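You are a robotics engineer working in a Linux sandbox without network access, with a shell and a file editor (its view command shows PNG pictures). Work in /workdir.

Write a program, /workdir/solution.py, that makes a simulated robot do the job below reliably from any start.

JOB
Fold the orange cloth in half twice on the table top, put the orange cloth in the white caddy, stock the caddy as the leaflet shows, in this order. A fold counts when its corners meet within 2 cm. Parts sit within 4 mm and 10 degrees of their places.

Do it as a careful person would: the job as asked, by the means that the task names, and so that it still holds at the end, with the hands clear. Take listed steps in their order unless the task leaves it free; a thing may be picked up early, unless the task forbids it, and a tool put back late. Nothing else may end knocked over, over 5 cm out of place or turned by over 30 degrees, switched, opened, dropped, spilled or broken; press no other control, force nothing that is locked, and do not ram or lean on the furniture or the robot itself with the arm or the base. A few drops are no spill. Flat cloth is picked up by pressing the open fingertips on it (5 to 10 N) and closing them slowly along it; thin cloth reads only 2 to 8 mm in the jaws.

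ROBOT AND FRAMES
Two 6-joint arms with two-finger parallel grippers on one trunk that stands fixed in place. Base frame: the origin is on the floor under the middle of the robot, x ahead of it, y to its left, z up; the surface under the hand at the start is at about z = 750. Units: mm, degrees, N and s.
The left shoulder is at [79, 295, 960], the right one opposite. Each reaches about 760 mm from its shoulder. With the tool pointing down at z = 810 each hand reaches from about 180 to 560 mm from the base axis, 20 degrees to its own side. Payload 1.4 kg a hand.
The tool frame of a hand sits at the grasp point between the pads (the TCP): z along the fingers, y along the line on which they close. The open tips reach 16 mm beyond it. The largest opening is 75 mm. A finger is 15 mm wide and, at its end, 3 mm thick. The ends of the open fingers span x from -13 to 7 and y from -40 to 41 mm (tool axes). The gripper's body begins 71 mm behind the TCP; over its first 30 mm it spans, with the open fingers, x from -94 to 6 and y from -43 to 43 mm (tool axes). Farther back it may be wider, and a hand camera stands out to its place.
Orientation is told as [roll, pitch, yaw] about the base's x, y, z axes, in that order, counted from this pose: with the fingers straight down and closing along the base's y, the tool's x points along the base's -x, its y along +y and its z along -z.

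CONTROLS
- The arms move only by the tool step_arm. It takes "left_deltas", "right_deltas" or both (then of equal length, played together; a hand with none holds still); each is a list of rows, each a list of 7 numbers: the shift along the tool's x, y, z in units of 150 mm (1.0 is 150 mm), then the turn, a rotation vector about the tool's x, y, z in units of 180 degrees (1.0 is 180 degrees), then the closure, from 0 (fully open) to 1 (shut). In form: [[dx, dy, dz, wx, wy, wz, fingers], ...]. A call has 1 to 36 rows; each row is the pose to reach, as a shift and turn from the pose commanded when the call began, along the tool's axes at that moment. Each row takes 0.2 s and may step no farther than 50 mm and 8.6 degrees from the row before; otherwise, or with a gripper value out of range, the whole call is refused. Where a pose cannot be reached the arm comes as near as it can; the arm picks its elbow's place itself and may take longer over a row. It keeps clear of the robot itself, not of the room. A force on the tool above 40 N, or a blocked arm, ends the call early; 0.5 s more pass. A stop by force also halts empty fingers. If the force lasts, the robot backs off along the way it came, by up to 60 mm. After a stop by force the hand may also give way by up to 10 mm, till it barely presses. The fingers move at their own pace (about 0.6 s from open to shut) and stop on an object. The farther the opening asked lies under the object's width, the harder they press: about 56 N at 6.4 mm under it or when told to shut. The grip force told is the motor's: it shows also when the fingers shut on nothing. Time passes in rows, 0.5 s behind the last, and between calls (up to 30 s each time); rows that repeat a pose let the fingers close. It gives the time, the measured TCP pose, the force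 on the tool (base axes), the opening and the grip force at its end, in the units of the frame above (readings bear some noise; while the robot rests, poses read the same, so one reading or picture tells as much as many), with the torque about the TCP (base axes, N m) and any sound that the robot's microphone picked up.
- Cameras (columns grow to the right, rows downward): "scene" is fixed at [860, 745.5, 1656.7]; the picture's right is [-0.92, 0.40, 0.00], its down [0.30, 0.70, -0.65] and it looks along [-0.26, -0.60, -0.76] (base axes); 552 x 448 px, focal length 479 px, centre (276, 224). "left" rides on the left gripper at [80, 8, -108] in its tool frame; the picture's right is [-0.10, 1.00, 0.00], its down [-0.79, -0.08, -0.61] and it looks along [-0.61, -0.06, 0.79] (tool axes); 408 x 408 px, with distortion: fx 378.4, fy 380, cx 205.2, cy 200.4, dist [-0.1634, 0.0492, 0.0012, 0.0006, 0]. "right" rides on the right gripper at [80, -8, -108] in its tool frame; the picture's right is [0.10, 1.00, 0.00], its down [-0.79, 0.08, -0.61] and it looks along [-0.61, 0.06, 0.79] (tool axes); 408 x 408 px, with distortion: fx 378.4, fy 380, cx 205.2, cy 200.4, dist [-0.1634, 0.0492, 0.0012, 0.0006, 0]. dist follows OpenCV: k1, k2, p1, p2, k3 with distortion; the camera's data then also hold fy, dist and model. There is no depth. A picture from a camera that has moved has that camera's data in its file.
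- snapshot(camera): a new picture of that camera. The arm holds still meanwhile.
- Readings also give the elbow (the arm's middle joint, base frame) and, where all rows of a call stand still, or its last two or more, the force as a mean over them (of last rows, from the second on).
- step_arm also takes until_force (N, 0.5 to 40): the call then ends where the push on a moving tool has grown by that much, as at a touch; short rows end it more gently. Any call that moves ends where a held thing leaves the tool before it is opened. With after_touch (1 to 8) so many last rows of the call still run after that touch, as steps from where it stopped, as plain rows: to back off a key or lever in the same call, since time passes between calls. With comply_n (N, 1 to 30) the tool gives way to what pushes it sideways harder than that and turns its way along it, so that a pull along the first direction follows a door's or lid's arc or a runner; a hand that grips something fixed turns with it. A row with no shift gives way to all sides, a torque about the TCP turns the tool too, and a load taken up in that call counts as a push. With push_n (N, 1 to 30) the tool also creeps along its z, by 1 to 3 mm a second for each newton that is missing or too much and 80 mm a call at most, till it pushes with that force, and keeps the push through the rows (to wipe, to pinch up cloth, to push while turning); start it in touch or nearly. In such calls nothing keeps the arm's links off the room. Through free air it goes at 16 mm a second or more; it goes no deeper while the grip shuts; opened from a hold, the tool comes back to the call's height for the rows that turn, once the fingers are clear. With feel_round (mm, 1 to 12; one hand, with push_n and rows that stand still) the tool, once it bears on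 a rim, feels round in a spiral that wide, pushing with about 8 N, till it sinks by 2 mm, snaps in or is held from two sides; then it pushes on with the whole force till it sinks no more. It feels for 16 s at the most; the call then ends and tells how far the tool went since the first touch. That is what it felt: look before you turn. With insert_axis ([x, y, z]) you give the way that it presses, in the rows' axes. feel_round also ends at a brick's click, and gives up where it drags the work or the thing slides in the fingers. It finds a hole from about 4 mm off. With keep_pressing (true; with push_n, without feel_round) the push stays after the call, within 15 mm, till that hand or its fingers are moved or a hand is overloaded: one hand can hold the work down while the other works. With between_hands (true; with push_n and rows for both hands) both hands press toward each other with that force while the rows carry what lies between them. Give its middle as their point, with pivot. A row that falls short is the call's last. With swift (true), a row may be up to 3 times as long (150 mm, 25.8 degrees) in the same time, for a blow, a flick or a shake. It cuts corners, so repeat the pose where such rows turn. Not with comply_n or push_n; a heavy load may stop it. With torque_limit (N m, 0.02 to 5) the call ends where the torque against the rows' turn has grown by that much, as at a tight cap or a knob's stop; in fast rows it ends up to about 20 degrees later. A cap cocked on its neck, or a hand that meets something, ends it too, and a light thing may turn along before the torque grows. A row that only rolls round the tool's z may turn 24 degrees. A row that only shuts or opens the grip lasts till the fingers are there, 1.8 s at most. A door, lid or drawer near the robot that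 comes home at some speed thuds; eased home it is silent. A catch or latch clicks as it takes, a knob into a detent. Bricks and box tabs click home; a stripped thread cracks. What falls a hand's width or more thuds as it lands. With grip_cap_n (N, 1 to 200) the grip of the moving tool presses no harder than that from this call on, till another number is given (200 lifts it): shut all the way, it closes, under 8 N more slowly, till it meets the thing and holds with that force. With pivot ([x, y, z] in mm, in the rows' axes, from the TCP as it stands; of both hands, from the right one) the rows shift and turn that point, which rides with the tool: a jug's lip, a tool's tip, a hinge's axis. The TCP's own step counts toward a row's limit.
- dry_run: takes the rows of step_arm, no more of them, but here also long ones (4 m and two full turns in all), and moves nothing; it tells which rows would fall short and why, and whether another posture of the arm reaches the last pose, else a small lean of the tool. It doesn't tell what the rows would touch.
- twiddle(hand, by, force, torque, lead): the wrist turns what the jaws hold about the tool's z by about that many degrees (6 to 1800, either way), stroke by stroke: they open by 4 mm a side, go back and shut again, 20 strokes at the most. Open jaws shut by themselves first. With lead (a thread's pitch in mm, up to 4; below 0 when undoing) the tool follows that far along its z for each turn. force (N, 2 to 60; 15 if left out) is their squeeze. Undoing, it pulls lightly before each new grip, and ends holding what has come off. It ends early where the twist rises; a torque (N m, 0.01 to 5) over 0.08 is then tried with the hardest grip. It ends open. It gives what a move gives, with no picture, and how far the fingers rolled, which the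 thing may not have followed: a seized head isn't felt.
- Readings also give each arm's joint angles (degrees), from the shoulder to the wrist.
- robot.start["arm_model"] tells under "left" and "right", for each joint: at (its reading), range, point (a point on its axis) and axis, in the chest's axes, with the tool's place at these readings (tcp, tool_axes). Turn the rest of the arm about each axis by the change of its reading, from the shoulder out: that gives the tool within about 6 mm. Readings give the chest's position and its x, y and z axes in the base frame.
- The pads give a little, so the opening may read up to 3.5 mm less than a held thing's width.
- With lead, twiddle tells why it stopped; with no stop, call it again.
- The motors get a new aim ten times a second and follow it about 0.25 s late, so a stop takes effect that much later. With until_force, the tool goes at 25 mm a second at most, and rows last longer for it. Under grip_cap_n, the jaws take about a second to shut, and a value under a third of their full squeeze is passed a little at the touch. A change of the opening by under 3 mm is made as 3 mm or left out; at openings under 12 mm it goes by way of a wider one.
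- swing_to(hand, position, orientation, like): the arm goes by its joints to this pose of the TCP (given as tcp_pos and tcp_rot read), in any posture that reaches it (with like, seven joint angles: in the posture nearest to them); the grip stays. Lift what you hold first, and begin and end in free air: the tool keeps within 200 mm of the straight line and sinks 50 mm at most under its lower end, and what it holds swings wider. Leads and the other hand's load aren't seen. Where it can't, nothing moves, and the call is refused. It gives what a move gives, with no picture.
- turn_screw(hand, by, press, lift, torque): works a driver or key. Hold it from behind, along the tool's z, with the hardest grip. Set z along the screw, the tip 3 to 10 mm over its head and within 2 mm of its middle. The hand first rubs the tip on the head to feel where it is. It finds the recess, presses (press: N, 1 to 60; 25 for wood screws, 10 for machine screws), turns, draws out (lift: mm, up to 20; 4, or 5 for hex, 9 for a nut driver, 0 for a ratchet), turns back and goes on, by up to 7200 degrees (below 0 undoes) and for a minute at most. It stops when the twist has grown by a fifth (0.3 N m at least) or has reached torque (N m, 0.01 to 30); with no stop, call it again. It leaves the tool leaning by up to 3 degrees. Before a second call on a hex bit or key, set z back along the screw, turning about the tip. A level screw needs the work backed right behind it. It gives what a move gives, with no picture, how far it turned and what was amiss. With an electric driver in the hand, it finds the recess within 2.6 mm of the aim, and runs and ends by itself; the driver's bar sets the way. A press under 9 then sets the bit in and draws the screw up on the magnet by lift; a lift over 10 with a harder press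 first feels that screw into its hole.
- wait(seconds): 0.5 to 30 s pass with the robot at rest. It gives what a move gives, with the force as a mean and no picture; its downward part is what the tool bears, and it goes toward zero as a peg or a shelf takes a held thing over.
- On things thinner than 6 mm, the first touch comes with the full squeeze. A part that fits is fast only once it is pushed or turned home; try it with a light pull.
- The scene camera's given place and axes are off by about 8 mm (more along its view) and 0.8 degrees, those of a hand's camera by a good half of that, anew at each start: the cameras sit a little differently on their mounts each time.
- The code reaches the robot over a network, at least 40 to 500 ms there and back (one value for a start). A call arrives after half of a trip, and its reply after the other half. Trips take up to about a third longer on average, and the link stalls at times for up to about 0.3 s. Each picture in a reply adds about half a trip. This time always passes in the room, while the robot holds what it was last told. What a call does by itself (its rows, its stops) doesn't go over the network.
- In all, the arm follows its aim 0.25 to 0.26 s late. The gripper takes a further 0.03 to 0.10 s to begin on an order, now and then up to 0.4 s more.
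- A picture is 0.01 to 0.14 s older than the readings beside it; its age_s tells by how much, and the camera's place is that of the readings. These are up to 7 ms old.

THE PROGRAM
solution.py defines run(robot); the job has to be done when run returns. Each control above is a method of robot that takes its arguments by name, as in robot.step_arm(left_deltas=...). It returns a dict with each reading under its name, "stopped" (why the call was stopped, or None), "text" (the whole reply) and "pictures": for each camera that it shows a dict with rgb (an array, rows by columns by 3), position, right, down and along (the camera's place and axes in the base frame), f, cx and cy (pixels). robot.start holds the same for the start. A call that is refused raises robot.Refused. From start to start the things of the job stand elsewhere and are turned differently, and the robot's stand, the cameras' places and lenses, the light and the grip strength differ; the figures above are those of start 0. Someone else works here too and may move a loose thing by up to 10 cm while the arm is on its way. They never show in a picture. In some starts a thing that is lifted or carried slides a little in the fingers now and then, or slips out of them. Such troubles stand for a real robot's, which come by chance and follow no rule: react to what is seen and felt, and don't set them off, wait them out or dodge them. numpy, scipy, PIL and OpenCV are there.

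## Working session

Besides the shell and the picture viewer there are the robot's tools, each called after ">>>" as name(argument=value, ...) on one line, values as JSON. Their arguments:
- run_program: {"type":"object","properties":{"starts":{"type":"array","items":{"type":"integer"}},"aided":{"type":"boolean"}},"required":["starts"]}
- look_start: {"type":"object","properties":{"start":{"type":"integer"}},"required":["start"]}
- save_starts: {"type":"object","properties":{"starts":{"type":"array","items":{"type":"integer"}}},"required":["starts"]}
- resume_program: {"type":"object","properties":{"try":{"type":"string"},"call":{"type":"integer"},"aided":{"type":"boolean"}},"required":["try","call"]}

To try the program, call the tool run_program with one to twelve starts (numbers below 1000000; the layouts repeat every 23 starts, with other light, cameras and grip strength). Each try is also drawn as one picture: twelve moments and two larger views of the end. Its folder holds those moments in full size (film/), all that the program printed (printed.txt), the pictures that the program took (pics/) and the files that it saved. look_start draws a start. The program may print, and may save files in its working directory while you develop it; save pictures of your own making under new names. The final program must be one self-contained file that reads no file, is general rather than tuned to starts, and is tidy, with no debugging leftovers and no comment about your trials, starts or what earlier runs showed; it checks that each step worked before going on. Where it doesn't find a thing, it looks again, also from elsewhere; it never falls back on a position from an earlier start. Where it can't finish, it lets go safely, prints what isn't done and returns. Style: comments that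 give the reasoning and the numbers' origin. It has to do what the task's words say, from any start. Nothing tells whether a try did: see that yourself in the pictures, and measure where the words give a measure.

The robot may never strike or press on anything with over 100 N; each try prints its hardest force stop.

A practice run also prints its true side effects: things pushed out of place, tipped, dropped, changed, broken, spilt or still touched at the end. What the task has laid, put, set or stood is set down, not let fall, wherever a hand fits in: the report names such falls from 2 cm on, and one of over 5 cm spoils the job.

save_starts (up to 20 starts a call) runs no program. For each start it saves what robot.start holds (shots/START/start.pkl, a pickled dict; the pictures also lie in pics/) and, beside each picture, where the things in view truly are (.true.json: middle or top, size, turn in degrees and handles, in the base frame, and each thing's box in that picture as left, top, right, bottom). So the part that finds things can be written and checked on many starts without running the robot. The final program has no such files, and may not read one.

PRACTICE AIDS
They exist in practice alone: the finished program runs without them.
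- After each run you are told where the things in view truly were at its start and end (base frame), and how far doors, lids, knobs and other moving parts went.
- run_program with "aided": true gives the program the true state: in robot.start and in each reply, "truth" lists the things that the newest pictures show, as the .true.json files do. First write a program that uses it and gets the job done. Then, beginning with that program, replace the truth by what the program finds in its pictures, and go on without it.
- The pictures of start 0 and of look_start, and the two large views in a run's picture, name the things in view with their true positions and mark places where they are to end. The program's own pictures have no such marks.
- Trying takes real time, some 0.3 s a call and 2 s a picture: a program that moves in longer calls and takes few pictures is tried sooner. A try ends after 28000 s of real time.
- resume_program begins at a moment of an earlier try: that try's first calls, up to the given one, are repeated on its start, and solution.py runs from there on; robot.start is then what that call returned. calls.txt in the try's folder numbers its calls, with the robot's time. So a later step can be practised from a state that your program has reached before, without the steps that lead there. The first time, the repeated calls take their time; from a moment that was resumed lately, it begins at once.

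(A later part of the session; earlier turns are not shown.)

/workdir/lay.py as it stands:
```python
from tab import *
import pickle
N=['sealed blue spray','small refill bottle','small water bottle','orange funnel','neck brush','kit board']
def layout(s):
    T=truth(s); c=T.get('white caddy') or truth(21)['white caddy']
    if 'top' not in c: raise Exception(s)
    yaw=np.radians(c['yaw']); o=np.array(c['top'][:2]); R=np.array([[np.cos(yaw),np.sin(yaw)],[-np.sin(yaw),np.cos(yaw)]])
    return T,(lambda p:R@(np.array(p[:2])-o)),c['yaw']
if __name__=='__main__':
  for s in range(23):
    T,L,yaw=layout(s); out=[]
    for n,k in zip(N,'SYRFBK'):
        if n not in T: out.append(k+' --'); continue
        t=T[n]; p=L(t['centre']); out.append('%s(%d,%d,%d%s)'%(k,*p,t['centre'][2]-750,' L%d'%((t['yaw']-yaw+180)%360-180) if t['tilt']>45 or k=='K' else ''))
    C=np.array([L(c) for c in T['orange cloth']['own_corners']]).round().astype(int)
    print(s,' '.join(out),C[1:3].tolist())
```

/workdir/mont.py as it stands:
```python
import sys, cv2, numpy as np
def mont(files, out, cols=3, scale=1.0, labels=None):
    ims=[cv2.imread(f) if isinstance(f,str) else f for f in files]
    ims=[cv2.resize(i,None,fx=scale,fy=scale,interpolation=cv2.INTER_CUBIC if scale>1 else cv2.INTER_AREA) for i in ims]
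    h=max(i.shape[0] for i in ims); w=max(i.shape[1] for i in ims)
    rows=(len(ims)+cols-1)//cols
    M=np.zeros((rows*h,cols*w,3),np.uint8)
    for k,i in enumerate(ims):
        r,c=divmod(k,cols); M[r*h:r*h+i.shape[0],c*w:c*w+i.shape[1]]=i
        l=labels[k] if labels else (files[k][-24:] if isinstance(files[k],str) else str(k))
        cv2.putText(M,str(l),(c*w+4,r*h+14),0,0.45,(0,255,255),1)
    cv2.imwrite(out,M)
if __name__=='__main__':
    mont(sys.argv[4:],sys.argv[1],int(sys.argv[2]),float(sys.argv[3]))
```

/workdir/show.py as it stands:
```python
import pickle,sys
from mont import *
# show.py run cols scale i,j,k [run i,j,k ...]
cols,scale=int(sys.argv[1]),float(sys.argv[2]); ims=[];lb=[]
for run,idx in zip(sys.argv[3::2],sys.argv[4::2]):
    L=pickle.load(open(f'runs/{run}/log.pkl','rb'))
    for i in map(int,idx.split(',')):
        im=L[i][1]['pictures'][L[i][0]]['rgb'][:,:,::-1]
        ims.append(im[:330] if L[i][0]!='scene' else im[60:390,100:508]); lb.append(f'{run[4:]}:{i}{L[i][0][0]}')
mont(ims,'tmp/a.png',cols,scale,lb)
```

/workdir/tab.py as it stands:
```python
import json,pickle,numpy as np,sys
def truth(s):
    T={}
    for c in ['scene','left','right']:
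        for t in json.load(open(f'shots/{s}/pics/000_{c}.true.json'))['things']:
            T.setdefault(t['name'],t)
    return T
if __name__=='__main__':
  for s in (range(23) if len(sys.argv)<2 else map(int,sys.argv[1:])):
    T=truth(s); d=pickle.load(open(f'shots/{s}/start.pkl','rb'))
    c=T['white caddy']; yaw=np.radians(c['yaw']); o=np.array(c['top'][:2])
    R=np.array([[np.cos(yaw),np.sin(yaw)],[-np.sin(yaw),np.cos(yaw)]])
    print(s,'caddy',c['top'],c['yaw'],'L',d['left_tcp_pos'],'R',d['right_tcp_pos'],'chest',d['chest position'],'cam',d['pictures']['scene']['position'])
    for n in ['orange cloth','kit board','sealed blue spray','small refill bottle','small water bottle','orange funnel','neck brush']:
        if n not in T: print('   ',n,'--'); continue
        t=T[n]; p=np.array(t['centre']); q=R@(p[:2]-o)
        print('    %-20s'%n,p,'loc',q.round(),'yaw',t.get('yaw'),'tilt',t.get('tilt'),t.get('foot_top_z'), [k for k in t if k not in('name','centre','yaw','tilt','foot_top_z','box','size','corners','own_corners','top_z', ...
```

>>> run_program(starts=[0,2,12,1,9,19,18,8], aided=true)

```text
start 0: the program ran to its end; ended at 140 s after 70 calls; force stops 0; side effects: kit spray on the floor; picture: runs/013_start0/film.png
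truly, at the start (base frame, mm): orange cloth middle [488.0, 83.0, 754.0], its own corners [[494.0, 257.0, 754.0], [314.0, 86.0, 753.0], [494.0, -81.0, 753.0], [648.0, 70.0, 753.0]], 97% lying open; white caddy top [723.0, 281.0, 754.0], turned -135.0 degrees; sealed blue spray middle [315.0, 48.0, 814.0], turned -55.0 degrees; small refill bottle middle [352.0, -32.0, 800.0], turned -54.0 degrees; small water bottle middle [290.0, -35.0, 800.0], turned -44.0 degrees; orange funnel middle [390.0, -91.0, 787.0], turned -54.0 degrees; neck brush middle [336.0, -130.0, 812.0], turned -54.0 degrees; kit board middle [329.0, -55.0, 769.0], turned -144.0 degrees; wiping cloth middle [429.0, -272.0, 760.0], its own corners [[439.0, -219.0, 753.0], [548.0, -248.0, 753.0], [481.0, -316.0, 760.0], [297.0, -264.0, 767.0]], 65% lying open; sponge middle [580.0, -99.0, 766.0]; label middle [635.0, -262.0, 751.0], turned -45.0 degrees; small funnel middle [665.0, -7.0, 784.0], turned -45.0 degrees; label middle [659.0, -238.0, 751.0], turned -45.0 degrees; bottle carton lid middle [569.0, -457.0, 878.0], turned to -0.0 degrees (shut 0.0, open 150.0); label backing card middle [665.0, -268.0, 750.0], turned -45.0 degrees; black spray button middle [740.0, -101.0, 863.0], slid to -0.0 (shut 0.0, open 6.0)
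truly, at the end (base frame, mm): orange cloth middle [374.0, 58.0, 767.0], its own corners [[350.0, 61.0, 772.0], [419.0, 88.0, 765.0], [432.0, 182.0, 754.0], [286.0, 100.0, 754.0]], 44% lying open; white caddy top [723.0, 281.0, 754.0], turned -135.0 degrees; sealed blue spray middle [112.0, 298.0, 16.0], turned -141.0 degrees; small refill bottle middle [352.0, -32.0, 800.0], turned -54.0 degrees; small water bottle middle [290.0, -35.0, 800.0], turned -44.0 degrees; orange funnel middle [390.0, -91.0, 787.0], turned -54.0 degrees; kit board middle [329.0, -55.0, 769.0], turned -144.0 degrees; sponge middle [580.0, -99.0, 766.0]; small funnel middle [665.0, -7.0, 784.0], turned -45.0 degrees; bottle carton lid middle [569.0, -457.0, 878.0], turned to -0.0 degrees (shut 0.0, open 150.0); wiping cloth middle [429.0, -272.0, 760.0], its own corners [[439.0, -219.0, 753.0], [548.0, -248.0, 753.0], [481.0, -316.0, 760.0], [297.0, -264.0, 767.0]], 65% lying open; bottle carton middle [576.0, -449.0, 814.0], turned -45.0 degrees; black spray button middle [740.0, -101.0, 863.0], slid to -0.0 (shut 0.0, open 6.0); sprayer middle [740.0, -101.0, 806.0], turned -5.0 degrees; spray bottle middle [740.0, -101.0, 798.0], turned -5.0 degrees; white caddy middle [743.0, 261.0, 768.0], turned -135.0 degrees
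truly, parts that move: bottle carton lid turns from 0 (shut) to 150 (open) degrees: -0 at the start, -0 to -0 on the way, -0 at the end; black spray button slides from 0 (shut) to 6 (open) mm: -0 at the start, -0 to -0 on the way, -0 at the end; white spray button slides from 0 (shut) to 6 (open) mm: -0 at the start, -0 to -0 on the way, -0 at the end
('S', 40, 'S', 60)
gaps [3.5, 3.6] F1 780.0 0.49 [92, 12, 243, 240, 247, 239]
gaps [8.4] F2 801.0 0.44 [78, 98, 74, 167, 147, 136]

start 2: the program ran to its end; ended at 119 s after 61 calls; force stops 0; side effects: none; picture: runs/013_start2/film.png
truly, at the start (base frame, mm): orange cloth middle [500.0, 116.0, 754.0], its own corners [[505.0, 290.0, 754.0], [326.0, 118.0, 753.0], [507.0, -48.0, 753.0], [660.0, 104.0, 753.0]], 97% lying open; table top top [885.0, 36.0, 750.0], turned -45.0 degrees; white caddy top [723.0, 281.0, 754.0], turned -135.0 degrees; sealed blue spray middle [324.0, -83.0, 814.0], turned -50.0 degrees; small refill bottle middle [266.0, -46.0, 800.0], turned -121.0 degrees; small water bottle middle [306.0, -7.0, 800.0], turned -50.0 degrees; orange funnel middle [310.0, 51.0, 781.0], turned 35.0 degrees; neck brush middle [368.0, -138.0, 812.0], turned -50.0 degrees; kit board middle [354.0, -64.0, 769.0], turned -140.0 degrees; wiping cloth middle [429.0, -272.0, 760.0], its own corners [[439.0, -219.0, 753.0], [548.0, -249.0, 753.0], [480.0, -316.0, 760.0], [297.0, -264.0, 767.0]], 65% lying open; sponge middle [580.0, -99.0, 766.0]; label middle [635.0, -263.0, 751.0], turned -45.0 degrees; small funnel middle [665.0, -7.0, 784.0], turned -45.0 degrees; label middle [659.0, -239.0, 751.0], turned -45.0 degrees; bottle carton lid middle [569.0, -457.0, 878.0], turned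 to -0.0 degrees (shut 0.0, open 150.0); black spray button middle [740.0, -101.0, 863.0], slid to -0.0 (shut 0.0, open 6.0)
truly, at the end (base frame, mm): orange cloth middle [521.0, 119.0, 757.0], its own corners [[616.0, 184.0, 766.0], [383.0, 165.0, 753.0], [511.0, -30.0, 753.0], [657.0, 164.0, 753.0]], 66% lying open; white caddy top [723.0, 281.0, 754.0], turned -135.0 degrees; sealed blue spray middle [324.0, -83.0, 814.0], turned -50.0 degrees; small refill bottle middle [266.0, -46.0, 800.0], turned -121.0 degrees; small water bottle middle [306.0, -7.0, 800.0], turned -50.0 degrees; orange funnel middle [310.0, 51.0, 781.0], turned 35.0 degrees; small funnel middle [665.0, -7.0, 784.0], turned -45.0 degrees; sponge middle [580.0, -99.0, 766.0]; kit board middle [354.0, -64.0, 769.0], turned -140.0 degrees; white caddy middle [743.0, 261.0, 768.0], turned -135.0 degrees; black spray button middle [740.0, -101.0, 863.0], slid to -0.0 (shut 0.0, open 6.0); sprayer middle [740.0, -101.0, 806.0], turned -5.0 degrees; bottle carton lid middle [569.0, -457.0, 878.0], turned to -0.0 degrees (shut 0.0, open 150.0); spray bottle middle [740.0, -101.0, 798.0], turned -5.0 degrees; wiping cloth middle [429.0, -272.0, 760.0], its own corners [[439.0, -219.0, 753.0], [548.0, -249.0, 753.0], [480.0, -316.0, 760.0], [297.0, -264.0, 767.0]], 65% lying open; bottle carton middle [576.0, -449.0, 814.0], turned -45.0 degrees
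truly, parts that move: bottle carton lid turns from 0 (shut) to 150 (open) degrees: -0 at the start, -0 to -0 on the way, -0 at the end; black spray button slides from 0 (shut) to 6 (open) mm: -0 at the start, -0 to -0 on the way, -0 at the end; white spray button slides from 0 (shut) to 6 (open) mm: -0 at the start, -0 to -0 on the way, -0 at the end
('C', 40, 'C', 60)
gaps [4.3, 0.0] F1 777.0 0.66 [44, 230, 236, 243, 227, 277]
gaps [0.0] F2 779.0 0.66 [47, 233, 234, 243, 239, 274]

start 12: the program ran to its end; ended at 129 s after 67 calls; force stops 0; side effects: none; picture: runs/013_start12/film.png
truly, at the start (base frame, mm): orange cloth middle [522.0, 104.0, 754.0], its own corners [[524.0, 278.0, 754.0], [348.0, 103.0, 753.0], [532.0, -60.0, 753.0], [682.0, 94.0, 753.0]], 96% lying open; white caddy top [723.0, 281.0, 754.0], turned -135.0 degrees; sealed blue spray middle [443.0, -92.0, 814.0], turned -132.0 degrees; small refill bottle middle [256.0, -65.0, 800.0], turned -27.0 degrees; small water bottle middle [372.0, -32.0, 800.0], turned -82.0 degrees; orange funnel middle [305.0, 60.0, 781.0], turned -44.0 degrees; neck brush middle [350.0, -137.0, 812.0], turned -45.0 degrees; kit board middle [331.0, -65.0, 769.0], turned -135.0 degrees; wiping cloth middle [429.0, -272.0, 760.0], its own corners [[439.0, -219.0, 753.0], [548.0, -249.0, 753.0], [480.0, -316.0, 760.0], [297.0, -264.0, 767.0]], 65% lying open; sponge middle [580.0, -99.0, 766.0]; small funnel middle [665.0, -7.0, 784.0], turned -45.0 degrees; label middle [635.0, -263.0, 751.0], turned -45.0 degrees; label middle [659.0, -239.0, 751.0], turned -45.0 degrees; black spray button middle [740.0, -101.0, 863.0], slid to -0.0 (shut 0.0, open 6.0); sprayer middle [740.0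, -101.0, 806.0], turned -5.0 degrees; bottle carton lid middle [569.0, -457.0, 878.0], turned to -0.0 degrees (shut 0.0, open 150.0)
truly, at the end (base frame, mm): orange cloth middle [512.0, 61.0, 766.0], its own corners [[537.0, 71.0, 772.0], [412.0, 106.0, 754.0], [563.0, 74.0, 753.0], [558.0, 148.0, 760.0]], 32% lying open; white caddy top [723.0, 281.0, 754.0], turned -135.0 degrees; sealed blue spray middle [443.0, -92.0, 814.0], turned -132.0 degrees; small refill bottle middle [256.0, -65.0, 800.0], turned -27.0 degrees; small water bottle middle [372.0, -32.0, 800.0], turned -82.0 degrees; orange funnel middle [305.0, 60.0, 781.0], turned -44.0 degrees; neck brush middle [350.0, -137.0, 812.0], turned -45.0 degrees; small funnel middle [665.0, -7.0, 784.0], turned -45.0 degrees; kit board middle [331.0, -65.0, 769.0], turned -135.0 degrees; sponge middle [580.0, -99.0, 766.0]; white caddy middle [743.0, 261.0, 768.0], turned -135.0 degrees; dust cap middle [740.0, -101.0, 862.0], turned -5.0 degrees; black spray button middle [740.0, -101.0, 863.0], slid to -0.0 (shut 0.0, open 6.0); sprayer middle [740.0, -101.0, 806.0], turned -5.0 degrees; spray bottle middle [740.0, -101.0, 798.0], turned -5.0 degrees; bottle carton lid middle [569.0, -457.0, 878.0], turned to -0.0 degrees (shut 0.0, open 150.0)
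truly, parts that move: black spray button slides from 0 (shut) to 6 (open) mm: -0 at the start, -0 to -0 on the way, -0 at the end; bottle carton lid turns from 0 (shut) to 150 (open) degrees: -0 at the start, -0 to -0 on the way, -0 at the end; white spray button slides from 0 (shut) to 6 (open) mm: -0 at the start, -0 to -0 on the way, -0 at the end
('S', 32, 'H', 65)
gaps [3.9, 0.6] F1 787.0 0.4 [35, 146, 145, 220, 208, 135]
gaps [9.8] F2 798.0 0.32 [81, 154, 131, 74, 32, 152]

start 1: the program ran to its end; ended at 112 s after 66 calls; force stops 0; side effects: none; picture: runs/013_start1/film.png
truly, at the start (base frame, mm): orange cloth middle [502.0, 29.0, 754.0], its own corners [[510.0, 203.0, 754.0], [327.0, 34.0, 753.0], [505.0, -136.0, 753.0], [661.0, 13.0, 753.0]], 98% lying open; table top top [885.0, -34.0, 750.0], turned -45.0 degrees; white caddy top [723.0, 210.0, 754.0], turned -135.0 degrees; sealed blue spray middle [275.0, -134.0, 814.0], turned 153.0 degrees; small refill bottle middle [352.0, -98.0, 800.0], turned -96.0 degrees; small water bottle middle [310.0, -10.0, 794.0], turned 64.0 degrees; orange funnel middle [417.0, -164.0, 787.0], turned -45.0 degrees; neck brush middle [370.0, -211.0, 812.0], turned -45.0 degrees; kit board middle [351.0, -138.0, 769.0], turned -135.0 degrees; wiping cloth middle [429.0, -343.0, 760.0], its own corners [[440.0, -290.0, 753.0], [548.0, -319.0, 753.0], [481.0, -387.0, 760.0], [297.0, -335.0, 767.0]], 65% lying open; sponge middle [580.0, -169.0, 766.0]
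truly, at the end (base frame, mm): orange cloth middle [492.0, 67.0, 768.0], its own corners [[467.0, 141.0, 753.0], [555.0, 126.0, 782.0], [513.0, 93.0, 753.0], [497.0, 103.0, 775.0]], 28% lying open; table top top [885.0, -34.0, 750.0], turned -45.0 degrees; white caddy top [723.0, 210.0, 754.0], turned -135.0 degrees; sealed blue spray middle [275.0, -134.0, 814.0], turned 153.0 degrees; small refill bottle middle [352.0, -98.0, 800.0], turned -96.0 degrees; small water bottle middle [310.0, -10.0, 794.0], turned 64.0 degrees; orange funnel middle [417.0, -164.0, 787.0], turned -45.0 degrees; small funnel middle [665.0, -78.0, 784.0], turned -45.0 degrees; kit board middle [351.0, -138.0, 769.0], turned -135.0 degrees; white caddy middle [743.0, 191.0, 768.0], turned -135.0 degrees; wiping cloth middle [429.0, -343.0, 760.0], its own corners [[440.0, -290.0, 753.0], [548.0, -319.0, 753.0], [481.0, -387.0, 760.0], [297.0, -335.0, 767.0]], 65% lying open; sponge middle [580.0, -169.0, 766.0]; bottle carton lid middle [569.0, -527.0, 878.0], turned to -0.0 degrees (shut 0.0, open 150.0); bottle carton middle [576.0, -519.0, 814.0], turned -45.0 degrees; black spray button middle [740.0, -172.0, 863.0], slid to -0.0 (shut 0.0, open 6.0); sprayer middle [740.0, -172.0, 806.0], turned -5.0 degrees
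truly, parts that move: bottle carton lid turns from 0 (shut) to 150 (open) degrees: -0 at the start, -0 to -0 on the way, -0 at the end; black spray button slides from 0 (shut) to 6 (open) mm: -0 at the start, -0 to -0 on the way, -0 at the end; white spray button slides from 0 (shut) to 6 (open) mm: -0 at the start, -0 to -0 on the way, -0 at the end
('C', 32, 'S', 50)
gaps [0.0, 0.0] F1 766.0 0.99 [237, 245, 233, 240, 338, 338]
gaps [6.7] F2 808.0 0.28 [53, 61, 94, 29, 66, 63]

start 9: the program ran to its end; ended at 124 s after 65 calls; force stops 0; side effects: none; picture: runs/013_start9/film.png
truly, at the start (base frame, mm): orange cloth middle [517.0, 28.0, 754.0], its own corners [[529.0, 202.0, 754.0], [343.0, 37.0, 753.0], [517.0, -136.0, 753.0], [676.0, 10.0, 753.0]], 98% lying open; table top top [885.0, -34.0, 750.0], turned -45.0 degrees; white caddy top [723.0, 210.0, 754.0], turned -135.0 degrees; sealed blue spray middle [203.0, -200.0, 765.0], turned -42.0 degrees; small refill bottle middle [307.0, -188.0, 800.0], turned -32.0 degrees; small water bottle middle [320.0, -59.0, 800.0], turned -45.0 degrees; orange funnel middle [456.0, -165.0, 781.0], turned 49.0 degrees; neck brush middle [353.0, -209.0, 812.0], turned -45.0 degrees; kit board middle [334.0, -136.0, 769.0], turned -135.0 degrees; wiping cloth middle [429.0, -343.0, 760.0], its own corners [[439.0, -290.0, 753.0], [548.0, -319.0, 753.0], [480.0, -387.0, 760.0], [297.0, -335.0, 767.0]], 65% lying open; sponge middle [580.0, -170.0, 766.0]; small funnel middle [665.0, -78.0, 784.0], turned -45.0 degrees
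truly, at the end (base frame, mm): orange cloth middle [531.0, -37.0, 763.0], its own corners [[634.0, -47.0, 768.0], [457.0, -3.0, 766.0], [452.0, -105.0, 753.0], [621.0, 63.0, 753.0]], 39% lying open; white caddy top [723.0, 210.0, 754.0], turned -135.0 degrees; sealed blue spray middle [203.0, -200.0, 765.0], turned -42.0 degrees; small refill bottle middle [307.0, -188.0, 800.0], turned -32.0 degrees; small water bottle middle [320.0, -59.0, 800.0], turned -45.0 degrees; orange funnel middle [456.0, -165.0, 781.0], turned 49.0 degrees; small funnel middle [665.0, -78.0, 784.0], turned -45.0 degrees; sponge middle [580.0, -170.0, 766.0]; kit board middle [334.0, -136.0, 769.0], turned -135.0 degrees; black spray button middle [740.0, -172.0, 863.0], slid to -0.0 (shut 0.0, open 6.0); sprayer middle [740.0, -172.0, 806.0], turned -5.0 degrees; wiping cloth middle [429.0, -343.0, 760.0], its own corners [[439.0, -290.0, 753.0], [548.0, -319.0, 753.0], [480.0, -387.0, 760.0], [297.0, -335.0, 767.0]], 65% lying open; spray bottle middle [740.0, -172.0, 798.0], turned -5.0 degrees; white caddy middle [743.0, 190.0, 768.0], turned -135.0 degrees; bottle carton lid middle [569.0, -527.0, 878.0], turned to -0.0 degrees (shut 0.0, open 150.0); label middle [659.0, -309.0, 751.0], turned -45.0 degrees
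truly, parts that move: bottle carton lid turns from 0 (shut) to 150 (open) degrees: -0 at the start, -0 to -0 on the way, -0 at the end; black spray button slides from 0 (shut) to 6 (open) mm: -0 at the start, -0 to -0 on the way, -0 at the end; white spray button slides from 0 (shut) to 6 (open) mm: -0 at the start, -0 to -0 on the way, -0 at the end
('S', 40, 'C', 50)
gaps [3.9, 0.0] F1 777.0 0.46 [134, 103, 240, 230, 253, 166]
gaps [0.0] F2 803.0 0.39 [112, 103, 182, 238, 192, 177]

start 19: the program ran to its end; ended at 99 s after 65 calls; force stops 0; side effects: none; picture: runs/013_start19/film.png
truly, at the start (base frame, mm): orange cloth middle [499.0, -45.0, 754.0], its own corners [[507.0, 129.0, 754.0], [324.0, -39.0, 753.0], [502.0, -210.0, 753.0], [658.0, -61.0, 753.0]], 98% lying open; table top top [885.0, -105.0, 750.0], turned -45.0 degrees; white caddy top [723.0, 139.0, 754.0], turned -135.0 degrees; sealed blue spray middle [342.0, -245.0, 814.0], turned 96.0 degrees; small refill bottle middle [280.0, -201.0, 800.0], turned -169.0 degrees; small water bottle middle [304.0, -123.0, 800.0], turned 76.0 degrees; orange funnel middle [376.0, -161.0, 787.0], turned -3.0 degrees; neck brush middle [375.0, -286.0, 812.0], turned -42.0 degrees; kit board middle [353.0, -214.0, 769.0], turned -132.0 degrees; wiping cloth middle [429.0, -414.0, 760.0], its own corners [[439.0, -360.0, 753.0], [548.0, -390.0, 753.0], [480.0, -458.0, 760.0], [297.0, -405.0, 767.0]], 65% lying open; sponge middle [580.0, -240.0, 766.0]; small funnel middle [665.0, -148.0, 784.0], turned -45.0 degrees; black spray button middle [740.0, -243.0, 863.0], slid to -0.0 (shut 0.0, open 6.0); label middle [635.0, -404.0, 751.0], turned -45.0 degrees; sprayer middle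 [740.0, -243.0, 806.0], turned -5.0 degrees; label middle [659.0, -380.0, 751.0], turned -45.0 degrees
truly, at the end (base frame, mm): orange cloth middle [467.0, -29.0, 765.0], its own corners [[418.0, 56.0, 762.0], [433.0, 15.0, 753.0], [457.0, -108.0, 753.0], [536.0, 43.0, 756.0]], 38% lying open; table top top [885.0, -105.0, 750.0], turned -45.0 degrees; white caddy top [723.0, 139.0, 754.0], turned -135.0 degrees; small refill bottle middle [280.0, -201.0, 800.0], turned -169.0 degrees; small water bottle middle [304.0, -123.0, 800.0], turned 76.0 degrees; orange funnel middle [376.0, -161.0, 787.0], turned -3.0 degrees; neck brush middle [375.0, -286.0, 812.0], turned -42.0 degrees; kit board middle [353.0, -214.0, 769.0], turned -132.0 degrees; wiping cloth middle [429.0, -414.0, 760.0], its own corners [[439.0, -360.0, 753.0], [548.0, -390.0, 753.0], [480.0, -458.0, 760.0], [297.0, -405.0, 767.0]], 65% lying open; small funnel middle [665.0, -148.0, 784.0], turned -45.0 degrees; sponge middle [580.0, -240.0, 766.0]; bottle carton lid middle [569.0, -598.0, 878.0], turned to -0.0 degrees (shut 0.0, open 150.0); white caddy middle [743.0, 120.0, 768.0], turned -135.0 degrees; bottle carton middle [576.0, -590.0, 814.0], turned -45.0 degrees; black spray button middle [740.0, -243.0, 863.0], slid to -0.0 (shut 0.0, open 6.0); sprayer middle [740.0, -243.0, 806.0], turned -5.0 degrees
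truly, parts that move: black spray button slides from 0 (shut) to 6 (open) mm: -0 at the start, -0 to -0 on the way, -0 at the end; bottle carton lid turns from 0 (shut) to 150 (open) degrees: -0 at the start, -0 to -0 on the way, -0 at the end; white spray button slides from 0 (shut) to 6 (open) mm: -0 at the start, -0 to -0 on the way, -0 at the end
('C', 40, 'H', 65)
gaps [0.0, 0.0] F1 772.0 0.99 [237, 246, 249, 228, 340, 338]
gaps [4.6] F2 794.0 0.38 [119, 125, 45, 170, 169, 107]

start 18: the program ran to its end; ended at 115 s after 70 calls; force stops 0; side effects: none; picture: runs/013_start18/film.png
truly, at the start (base frame, mm): orange cloth middle [474.0, 5.0, 754.0], its own corners [[466.0, 179.0, 754.0], [300.0, -5.0, 753.0], [492.0, -158.0, 753.0], [634.0, 4.0, 753.0]], 98% lying open; white caddy top [688.0, 175.0, 754.0], turned -135.0 degrees; sealed blue spray middle [272.0, -198.0, 814.0], turned -25.0 degrees; small refill bottle middle [282.0, -72.0, 800.0], turned 171.0 degrees; small water bottle middle [244.0, -123.0, 800.0], turned 50.0 degrees; orange funnel middle [424.0, -204.0, 781.0], turned -110.0 degrees; neck brush middle [292.0, -240.0, 812.0], turned -53.0 degrees; wiping cloth middle [394.0, -378.0, 760.0], its own corners [[404.0, -325.0, 753.0], [512.0, -354.0, 753.0], [445.0, -422.0, 760.0], [262.0, -370.0, 767.0]], 65% lying open; bottle carton lid middle [533.0, -563.0, 878.0], turned to -0.0 degrees (shut 0.0, open 150.0); kit board middle [283.0, -165.0, 769.0], turned -143.0 degrees; bottle carton middle [541.0, -555.0, 814.0], turned -45.0 degrees; label middle [599.0, -369.0, 751.0], turned -45.0 degrees; sponge middle [545.0, -205.0, 766.0]
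truly, at the end (base frame, mm): orange cloth middle [475.0, -65.0, 761.0], its own corners [[517.0, 42.0, 779.0], [450.0, -84.0, 753.0], [563.0, -155.0, 762.0], [473.0, -117.0, 758.0]], 48% lying open; white caddy top [688.0, 175.0, 754.0], turned -135.0 degrees; sealed blue spray middle [272.0, -198.0, 814.0], turned -25.0 degrees; small refill bottle middle [282.0, -72.0, 800.0], turned 171.0 degrees; small water bottle middle [244.0, -123.0, 800.0], turned 50.0 degrees; orange funnel middle [424.0, -204.0, 781.0], turned -110.0 degrees; neck brush middle [292.0, -240.0, 812.0], turned -53.0 degrees; small funnel middle [625.0, -120.0, 784.0], turned -39.0 degrees; sponge middle [542.0, -213.0, 766.0]; kit board middle [283.0, -165.0, 769.0], turned -143.0 degrees; black spray button middle [705.0, -207.0, 863.0], slid to -0.0 (shut 0.0, open 6.0); sprayer middle [705.0, -207.0, 806.0], turned -5.0 degrees; wiping cloth middle [394.0, -378.0, 760.0], its own corners [[404.0, -325.0, 753.0], [512.0, -354.0, 753.0], [445.0, -422.0, 760.0], [262.0, -370.0, 767.0]], 65% lying open; spray bottle middle [705.0, -207.0, 798.0], turned -5.0 degrees; white caddy middle [708.0, 155.0, 768.0], turned -135.0 degrees; bottle carton lid middle [533.0, -563.0, 878.0], turned to -0.0 degrees (shut 0.0, open 150.0)
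truly, parts that move: bottle carton lid turns from 0 (shut) to 150 (open) degrees: -0 at the start, -0 to -0 on the way, -0 at the end; black spray button slides from 0 (shut) to 6 (open) mm: -0 at the start, -0 to -0 on the way, -0 at the end; white spray button slides from 0 (shut) to 6 (open) mm: -0 at the start, -0 to -0 on the way, -0 at the end
('S', 36, 'S', 70)
gaps [0.0, 0.0] F1 784.0 0.81 [145, 242, 246, 218, 274, 321]
gaps [8.2] F2 786.0 0.48 [166, 134, 145, 98, 203, 41]

start 8: the program crashed; ended at 55 s after 28 calls; force stops 0; side effects: none; picture: runs/013_start8/film.png
truly, at the start (base frame, mm): orange cloth middle [515.0, 10.0, 754.0], its own corners [[518.0, 184.0, 754.0], [340.0, 11.0, 753.0], [523.0, -154.0, 753.0], [674.0, -1.0, 753.0]], 97% lying open; table top top [885.0, -34.0, 750.0], turned -45.0 degrees; white caddy top [723.0, 210.0, 754.0], turned -135.0 degrees; sealed blue spray middle [287.0, -175.0, 814.0], turned -39.0 degrees; small refill bottle middle [338.0, -135.0, 800.0], turned -66.0 degrees; small water bottle middle [273.0, -100.0, 800.0], turned 128.0 degrees; orange funnel middle [458.0, -160.0, 781.0], turned -48.0 degrees; neck brush middle [340.0, -220.0, 812.0], turned -39.0 degrees; kit board middle [313.0, -150.0, 769.0], turned -129.0 degrees; wiping cloth middle [429.0, -343.0, 760.0], its own corners [[440.0, -290.0, 753.0], [548.0, -319.0, 753.0], [481.0, -387.0, 760.0], [297.0, -335.0, 767.0]], 65% lying open; sponge middle [580.0, -169.0, 766.0]; small funnel middle [665.0, -78.0, 784.0], turned -45.0 degrees; label middle [635.0, -333.0, 751.0], turned -45.0 degrees
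truly, at the end (base frame, mm): orange cloth middle [515.0, 10.0, 754.0], its own corners [[518.0, 184.0, 754.0], [340.0, 11.0, 753.0], [523.0, -154.0, 753.0], [674.0, -1.0, 753.0]], 97% lying open; table top top [885.0, -34.0, 750.0], turned -45.0 degrees; white caddy top [723.0, 210.0, 754.0], turned -135.0 degrees; small refill bottle middle [338.0, -135.0, 800.0], turned -66.0 degrees; small water bottle middle [273.0, -100.0, 800.0], turned 128.0 degrees; orange funnel middle [458.0, -160.0, 781.0], turned -48.0 degrees; neck brush middle [340.0, -220.0, 812.0], turned -39.0 degrees; kit board middle [313.0, -150.0, 769.0], turned -129.0 degrees; white caddy middle [743.0, 191.0, 768.0], turned -135.0 degrees; small funnel middle [665.0, -78.0, 784.0], turned -45.0 degrees; sponge middle [580.0, -169.0, 766.0]; wiping cloth middle [429.0, -343.0, 760.0], its own corners [[440.0, -290.0, 753.0], [548.0, -319.0, 753.0], [481.0, -387.0, 760.0], [297.0, -335.0, 767.0]], 65% lying open; sprayer middle [740.0, -172.0, 806.0], turned -5.0 degrees; spray bottle middle [740.0, -172.0, 798.0], turned -5.0 degrees; black spray button middle [740.0, -172.0, 863.0], slid to -0.0 (shut 0.0, open 6.0); label middle [659.0, -309.0, 751.0], turned -45.0 degrees
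truly, parts that move: bottle carton lid turns from 0 (shut) to 150 (open) degrees: -0 at the start, -0 to -0 on the way, -0 at the end; black spray button slides from 0 (shut) to 6 (open) mm: -0 at the start, -0 to -0 on the way, -0 at the end; white spray button slides from 0 (shut) to 6 (open) mm: -0 at the start, -0 to -0 on the way, -0 at the end
('C', 36, 'S', 60)
Traceback (most recent call last):
  File "solution.py", line 824, in run
    G=E.pinch({a:(p,E.facing(a,p,v)) for a,p in P.items()},g1)
  File "solution.py", line 806, in pinch
    press()
    ~~~~~^^
  File "solution.py", line 805, in press
    def press(): glide({a:[a.leaning((at_height(P[a][0],a.pose[0][2]),G[a]),TIP,-N*Z)] for a in W},60,False)
                 ~~~~~^^^^^^^^^^^^^^^^^^^^^^^^^^^^^^^^^^^^^^^^^^^^^^^^^^^^^^^^^^^^^^^^^^^^^^^^^^^^^^^^^^^^^^
  File "solution.py", line 307, in glide
    return drive(dict(zip(ways, sample([[arm.pose, *way] for arm, way in ways.items()], speed))), free, **options)
  File "solution.py", line 727, in drive
    qb={a:a.q for a in paths}; s=_drive(paths,free,**o)
                                 ~~~~~~^^^^^^^^^^^^^^^^
  File "solution.py", line 276, in drive
    for goal in zip(*[arm.commands(paths[arm]) for arm in arms]):
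                      ~~~~~~~~~~~~^^^^^^^^^^^^
  File "solution.py", line 201, in commands
    raise Trouble(f"the {self.side} arm cannot reach {pose[0].round()}")
<run_path>.Trouble: the left arm cannot reach [516. 169. 797.]
```

```bash
cd /workdir; head -1 runs/013_start0/log.txt; for s in 0 2 12 1 9 19 18; do echo == $s; awk '/^start/{p=1} /^(hang|pulled)/{p=0} p' runs/013_start$s/log.txt | grep -E '^(start|inset|press|shut)' | sed 's/array//g; s/np.float64//g' | cut -c1-170; done; grep -E '^(hang|hem|laid|F1)' runs/013_start0/log.txt | head -4;  python3 show.py 4 1 013_start0 1,2,3,4,5,7,10,11 013_start1 1,2 013_start19 1,2
```

```text
/workdir/runs/013_start0
== 0
start [[179, -145, 754], [427, -151, 753], [418, 94, 753], [202, 96, 753]] 776.0 0.97 [242, 246, 248, 216, 338, 334]
inset 25.99999999999979
inset 25.99999999999977
press [-2.8 -0.9  4.5] [1.5 0.5 1.4]
press [-1.1 -1.5  1.4] [1.8 1.7 2.8]
shut [(3.5, (3.7), ([2.1, 2.4, 1.2])), (3.6, (3.7), ([ 0.5, -0.1,  2.7]))] 
== 2
start [[148, -161, 754], [396, -165, 753], [385, 80, 753], [170, 81, 753]] 776.0 0.97 [242, 246, 248, 216, 338, 334]
inset 34.81749402838223
inset 39.169069840197345
press [-1.4  1.7  9.4] [-1.9 -1.9 -0.1]
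press [-1.8 -1.6  9.4] [ 2.4 -0.6 -0.8]
shut [(4.3, (11.1), ([-0.9, -1.7, -0.5])), (0.0, (10.4), ([ 3.1,  3.4, -1.2]))] 
== 12
start [[143, -139, 754], [391, -139, 753], [376, 106, 753], [161, 103, 753]] 776.0 0.96 [243, 246, 248, 215, 338, 334]
inset 21.99999999999985
inset 21.99999999999985
press [-1.1  0.8 10.2] [ 0.6 -1.9 -5.7]
press [-1.2  0.1  7.2] [1.8 0.1 1.6]
shut [(3.9, (11.2), ([ 2.1,  0.1, -5.5])), (0.6, (10.5), ([0.7, 0.9, 1.6]))] 
== 1
start [[156, -146, 754], [404, -156, 753], [399, 91, 753], [183, 95, 753]] 776.0 0.98 [243, 246, 249, 216, 339, 335]
inset 21.999999999999787
inset 24.984752208728878
press [ 3.2 -1.8  0.5] [  0.6 -12.  -10.4]
press [-1.  -0.3  0.9] [10.8  3.4 13.1]
shut [(0.0, (2.4), ([  0.9, -10.6,   1.4])), (0.0, (-0.2), ([ 9.6,  2.5, 10.7]))] 
== 9
start [[143, -132, 754], [391, -146, 753], [390, 99, 753], [175, 108, 753]] 776.0 0.98 [242, 245, 249, 216, 338, 334]
inset 25.99999999999982
inset 25.99999999999977
press [-1.3  0.8  7.8] [ 2.1 -4.9  2.6]
press [-0.1  0.6  7.9] [1.7 0.2 5.5]
shut [(3.9, (8.9), ([ 1.6, -0.5,  2.1])), (0.0, (10.0), ([2.7, 3.1, 4.7]))] 
== 19
start [[160, -146, 754], [408, -156, 753], [403, 91, 753], [187, 95, 753]] 776.0 0.98 [243, 247, 248, 216, 339, 335]
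inset 25.999999999999744
inset 29.6538667685791
press [ 0.1  0.3 -0.2] [-1.3 -0.8 13.2]
press [-1.1 -0.1  0. ] [-0.5  2.2 39.8]
shut [(0.0, (0.1), ([-1.3, -4.1,  9.9])), (0.0, (1.1), ([-0.1,  2.4, 36.9]))] 
== 18
start [[154, -160, 754], [402, -147, 753], [374, 97, 753], [159, 83, 753]] 776.0 0.98 [243, 246, 248, 215, 338, 334]
inset 31.067398087004758
inset 23.9999999999998
press [-2.8 -0.2  2.2] [-5.5 -9.4  3.3]
press [-0.7 -0.9  0.2] [-2.4 -3.  54. ]
shut [(0.0, (1.0), ([-8.3, -5.9,  2.4])), (0.0, (0.1), ([-2.3, -3.3, 53.7]))] 
hang [[186, -197, 870], [427, -205, 875], [424, -122, 753], [185, -153, 754]] 905.0 0.29 [124, 147, 241, 241, 275, 276]
hem [[193, 5, 778], [432, -4, 783], [429, -93, 753], [199, -161, 753]] 807.0 0.66 [167, 94, 239, 240, 257, 283]
laid [[183, -77, 754], [424, -89, 760], [429, -93, 752], [199, -163, 753]] 783.0 0.5 [87, 10, 241, 239, 246, 237]
F1 [[183, -74, 757], [426, -86, 762], [429, -93, 753], [200, -165, 753]] 780.0 0.49 [92, 12, 243, 240, 247, 239]
```

View /workdir/tmp/a.png

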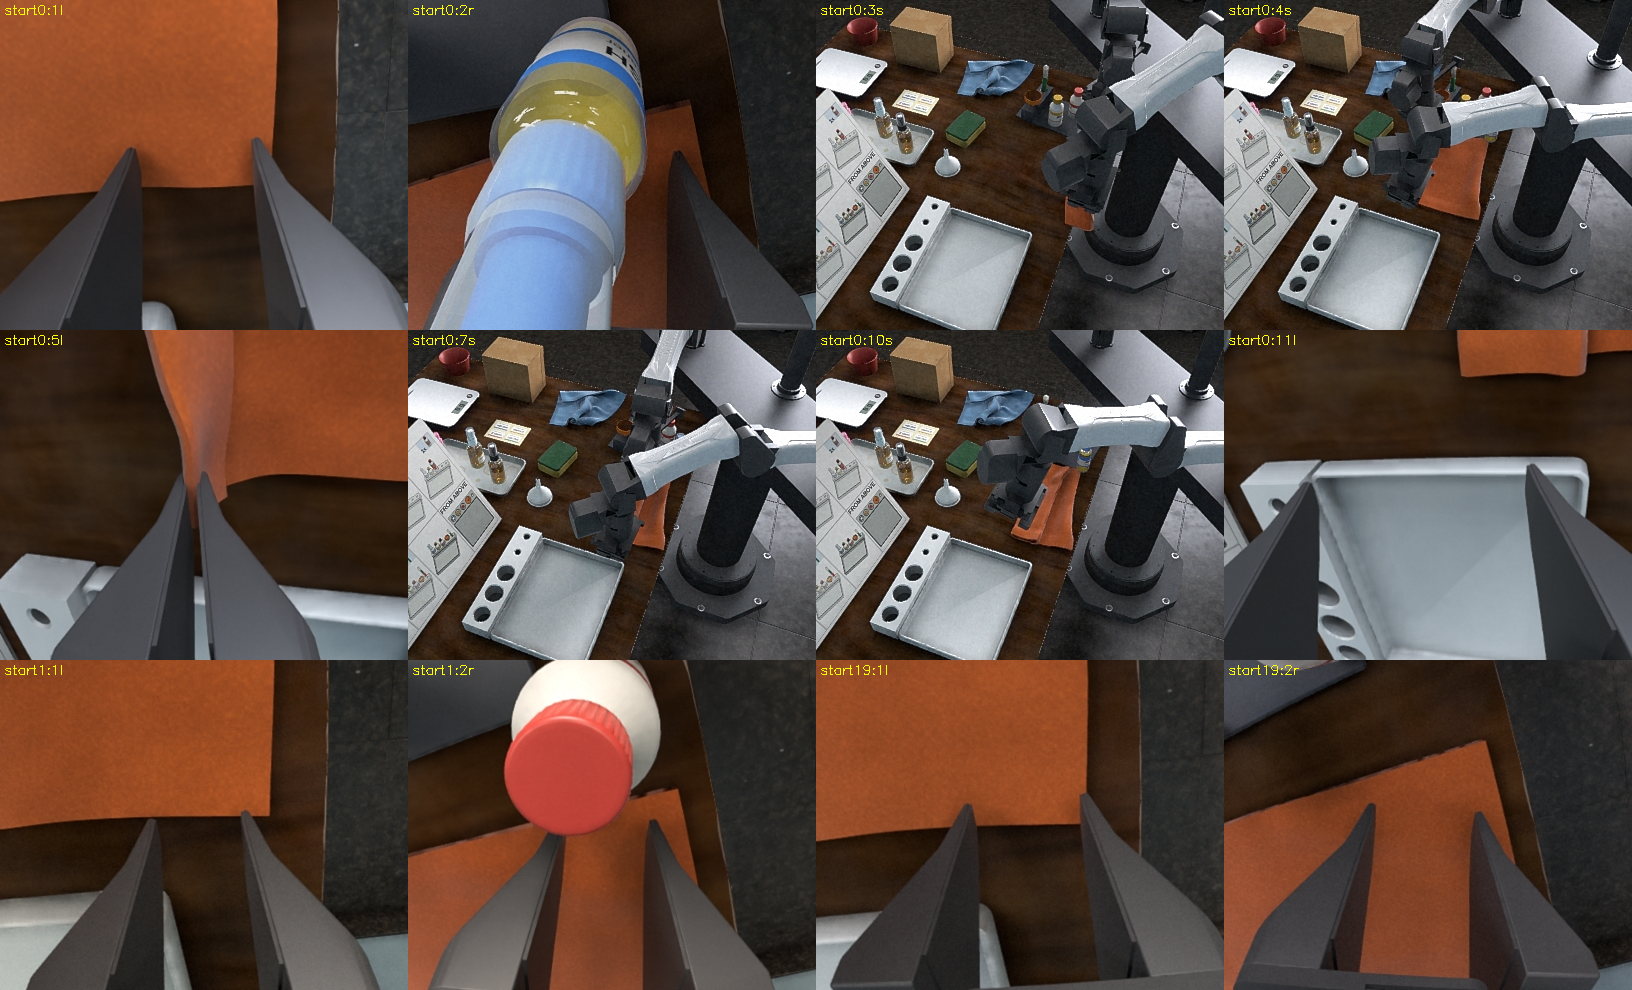

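```bash
cd /workdir; for s in 0 1 19 18 8 2 9 12; do echo == $s; grep -c 'out of reach' runs/013_start$s/log.txt; grep 'out of reach' runs/013_start$s/log.txt | head -2 | tail -1 | sed 's/ e \[.*t [0-9.]* out of reach//' | cut -c1-330; grep -m1 pinch runs/013_start$s/log.txt; done; grep -E '^(hang|hem|laid|F1|pulled)' runs/013_start{2,9,12}/log.txt | cut -c10-150 | head -30
```

```text
== 0
11
go r [331.5  75.6 752.6] right hand out of reach, approached as far as the arm can: row 2 (row 2: the arm would meet the other arm; short by 10.0 mm and 1.0 degrees)
pinch 1.4599615517508637 [array([0. , 7.2, 0.1]), array([ 0.8,  1.1, 21.9])]
== 1
6
go r [366.9  24.4 802.4] right hand out of reach, approached as far as the arm can: row 2 (row 2: the arm would meet the other arm; short by 15.0 mm and 0.0 degrees)
pinch 1.0908795412879055 [array([ 0.2,  7.5, -0.5]), array([ 0.3,  2.2, 20.2])]
== 19
11
go l [511.6 107.1 802.1] right hand out of reach, approached as far as the arm can: row 2 (row 2: the arm would meet the other arm; short by 19.0 mm and 0.0 degrees)
pinch 1.2741765172477202 [array([0. , 8.4, 0.4]), array([ 0.4,  5.6, 21.8])]
== 18
12
go r [332.   -3.6 801.5] right hand out of reach, approached as far as the arm can: row 3 (row 3: the arm would meet the other arm; short by 7.0 mm and 1.0 degrees)
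pinch 0.2210441836181722 [array([-0. , 17.4, -0.1]), array([ 0. , 15.7,  0.5])]
== 8
7
go l [517.  161.9 801.5] right hand out of reach, approached as far as the arm can: row 1 (row 1: the arm would meet the other arm; short by 10.0 mm and 1.0 degrees)
pinch 4.413877906143605 [array([ 0.5, 14.5, -2.5]), array([ -0.9,  13.6, -13.3])]
== 2
0
pinch 1.26783467762042 [array([0., 0., 0.]), array([  0.5, -17.8,  20.7])]
== 9
0
pinch 1.8925065715743865 [array([ 0.2, -0. , -8.3]), array([  0.3, -16.4,  25.1])]
== 12
0
pinch 2.6302027417737124 [array([0., 3., 0.]), array([ 0.7, -5.1, 31.6])]
start2/log.txt:pulled [[151, -164, 760], [397, -173, 753], [371, 67, 753], [134, 32, 753]] 788.0 0.95 [197, 242, 246, 240, 319, 334]
start2/log.txt:laid [[161, 8, 759], [315, -155, 753], [373, 66, 753], [130, 54, 753]] 778.0 0.65 [55, 229, 224, 244, 221, 279]
start2/log.txt:F1 [[151, 14, 767], [315, -156, 753], [372, 68, 753], [129, 50, 753]] 777.0 0.66 [44, 230, 236, 243, 227, 277]
start2/log.txt:laid [[144, -7, 766], [322, -158, 753], [370, 70, 753], [129, 36, 753]] 779.0 0.66 [47, 233, 233, 243, 239, 273]
start9/log.txt:hang [[141, -144, 802], [373, -171, 753], [364, 74, 753], [127, 49, 753]] 810.0 0.91 [200, 246, 239, 238, 316, 330]
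start9/log.txt:hem [[146, 4, 819], [263, -164, 753], [358, 38, 753], [127, 25, 753]] 826.0 0.57 [72, 223, 215, 231, 224, 233]
start9/log.txt:laid [[142, 59, 773], [285, -21, 764], [356, 54, 753], [127, 25, 753]] 783.0 0.38 [42, 104, 164, 231, 215, 165]
start9/log.txt:F1 [[126, 158, 768], [286, -21, 764], [356, 54, 753], [127, 25, 753]] 777.0 0.46 [134, 103, 240, 230, 253, 166]
start9/log.txt:laid [[223, 108, 772], [322, -31, 768], [395, 41, 753], [159, 36, 762]] 791.0 0.35 [97, 103, 171, 236, 185, 177]
start12/log.txt:hang [[146, -147, 817], [367, -177, 753], [359, 69, 753], [128, 50, 753]] 829.0 0.91 [208, 247, 232, 232, 311, 330]
start12/log.txt:hem [[151, 19, 820], [243, -170, 753], [355, 25, 753], [127, 11, 753]] 832.0 0.53 [71, 225, 221, 228, 215, 215]
start12/log.txt:laid [[147, 41, 771], [242, -64, 753], [349, 35, 753], [127, 16, 753]] 786.0 0.37 [37, 145, 142, 222, 202, 139]
start12/log.txt:F1 [[141, 37, 774], [242, -65, 753], [349, 35, 753], [130, 11, 753]] 787.0 0.4 [35, 146, 145, 220, 208, 135]
start12/log.txt:hang [[151, 42, 858], [173, -30, 832], [240, 36, 753], [151, -8, 771]] 907.0 0.2 [100, 123, 80, 101, 138, 69]
start12/log.txt:laid [[291, 4, 774], [342, -93, 767], [260, 33, 753], [211, -22, 762]] 800.0 0.27 [85, 151, 109, 74, 48, 148]
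```

```bash
cd /workdir; python3 lay.py | cut -c1-200
```

```text
0 S(453,-123,64) Y(483,-41,50) R(529,-82,50) F(498,27,37) B(564,16,62) K(516,-41,19 L-9) [[427, -151], [418, 94]]
1 S(560,-73,64) Y(480,-44,50) R(447,-136,44) F(480,48,37) B(547,48,62) K(509,-16,19 L0) [[404, -156], [399, 91]]
2 S(539,-24,64) Y(554,-91,50) R(498,-91,50) F(454,-129,31) B(547,45,62) K(504,-16,19 L-5) [[396, -165], [385, 80]]
3 S(483,-38,64) Y(545,-108,50) R(456,-91,50) F(506,30,37) B(570,13,62) K(516,-38,19 L-15) [[427, -136], [395, 108]]
4 S(581,-7,64) Y(391,-44,21 L-158) R(516,-42,50) F(493,49,37) B(559,50,62) K(522,-14,19 L1) [[412, -129], [400, 116]]
5 S(568,-25,64) Y(408,-54,18 L84) R(529,-143,44) F(451,56,31) B(576,44,62) K(533,-16,19 L-4) [[392, -140], [376, 105]]
6 S(384,-92,20 L68) Y(478,-35,50) R(540,-118,50) F(522,29,37) B(586,15,62) K(535,-39,19 L-12) [[411, -152], [385, 92]]
7 S(637,-80,16 L-104) Y(519,-38,50) R(520,-103,50) F(458,37,37) B(560,37,62) K(508,-16,19 L-14) [[402, -141], [395, 104]]
8 S(580,-36,64) Y(516,-28,50) R(537,-98,50) F(449,74,31) B(574,33,62) K(544,-35,19 L6) [[412, -130], [399, 116]]
9 S(657,-77,15 L93) Y(575,-12,50) R(475,-94,50) F(453,76,31) B(557,34,62) K(519,-30,19 L0) [[391, -146], [390, 99]]
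10 S(647,14,15 L100) Y(392,-51,21 L106) R(551,-113,50) F(475,36,37) B(540,48,62) K(514,-23,19 L10) [[403, -136], [375, 108]]
11 S(659,-78,15 L99) Y(499,-36,50) R(531,-106,50) F(449,-100,31) B(568,33,62) K(531,-31,19 L1) [[412, -130], [399, 116]]
12 S(461,65,64) Y(574,-85,50) R(469,-26,50) F(451,-139,31) B(559,31,62) K(521,-32,19 L0) [[391, -139], [376, 106]]
13 S(567,-20,64) Y(584,-91,50) R(403,-11,21 L-98) F(508,54,37) B(574,48,62) K(531,-12,19 L-4) [[406, -159], [400, 87]]
14 S(382,-150,16 L106) Y(473,-67,50) R(651,-21,18 L92) F(449,65,31) B(557,34,62) K(519,-30,19 L0) [[397, -134], [376, 110]]
15 S(644,16,16 L91) Y(391,-123,21 L96) R(642,-67,18 L-86) F(479,41,37) B(545,47,62) K(513,-21,19 L5) [[389, -154], [386, 92]]
16 S(574,-2,64) Y(388,-19,21 L85) R(474,-115,50) F(492,42,37) B(557,39,62) K(516,-24,19 L-3) [[395, -136], [381, 110]]
17 S(477,-111,64) Y(447,-46,50) R(562,-96,50) F(456,17,37) B(521,31,62) K(497,-39,19 L12) [[417, -137], [400, 108]]
18 S(557,-30,64) Y(461,-112,50) R(524,-103,50) F(454,81,31) B(573,13,62) K(526,-45,19 L-8) [[402, -147], [374, 97]]
19 S(540,2,64) Y(553,-72,50) R(481,-111,50) F(457,-33,37) B(546,54,62) K(511,-12,19 L3) [[408, -156], [403, 91]]
20 S(590,-37,64) Y(406,-56,21 L-78) R(497,-118,50) F(497,31,37) B(562,41,62) K(535,-28,19 L9) [[410, -157], [401, 89]]
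21 S(574,-54,64) Y(644,-114,18 L84) R(491,-129,50) F(480,-54,37) B(559,16,62) K(520,-48,19 L-1) [[388, -161], [402, 84]]
22 S(591,-20,58) Y(456,-111,50) R(456,-16,50) F(489,46,37) B(555,41,62) K(511,-19,19 L-4) [[393, -144], [374, 101]]
```

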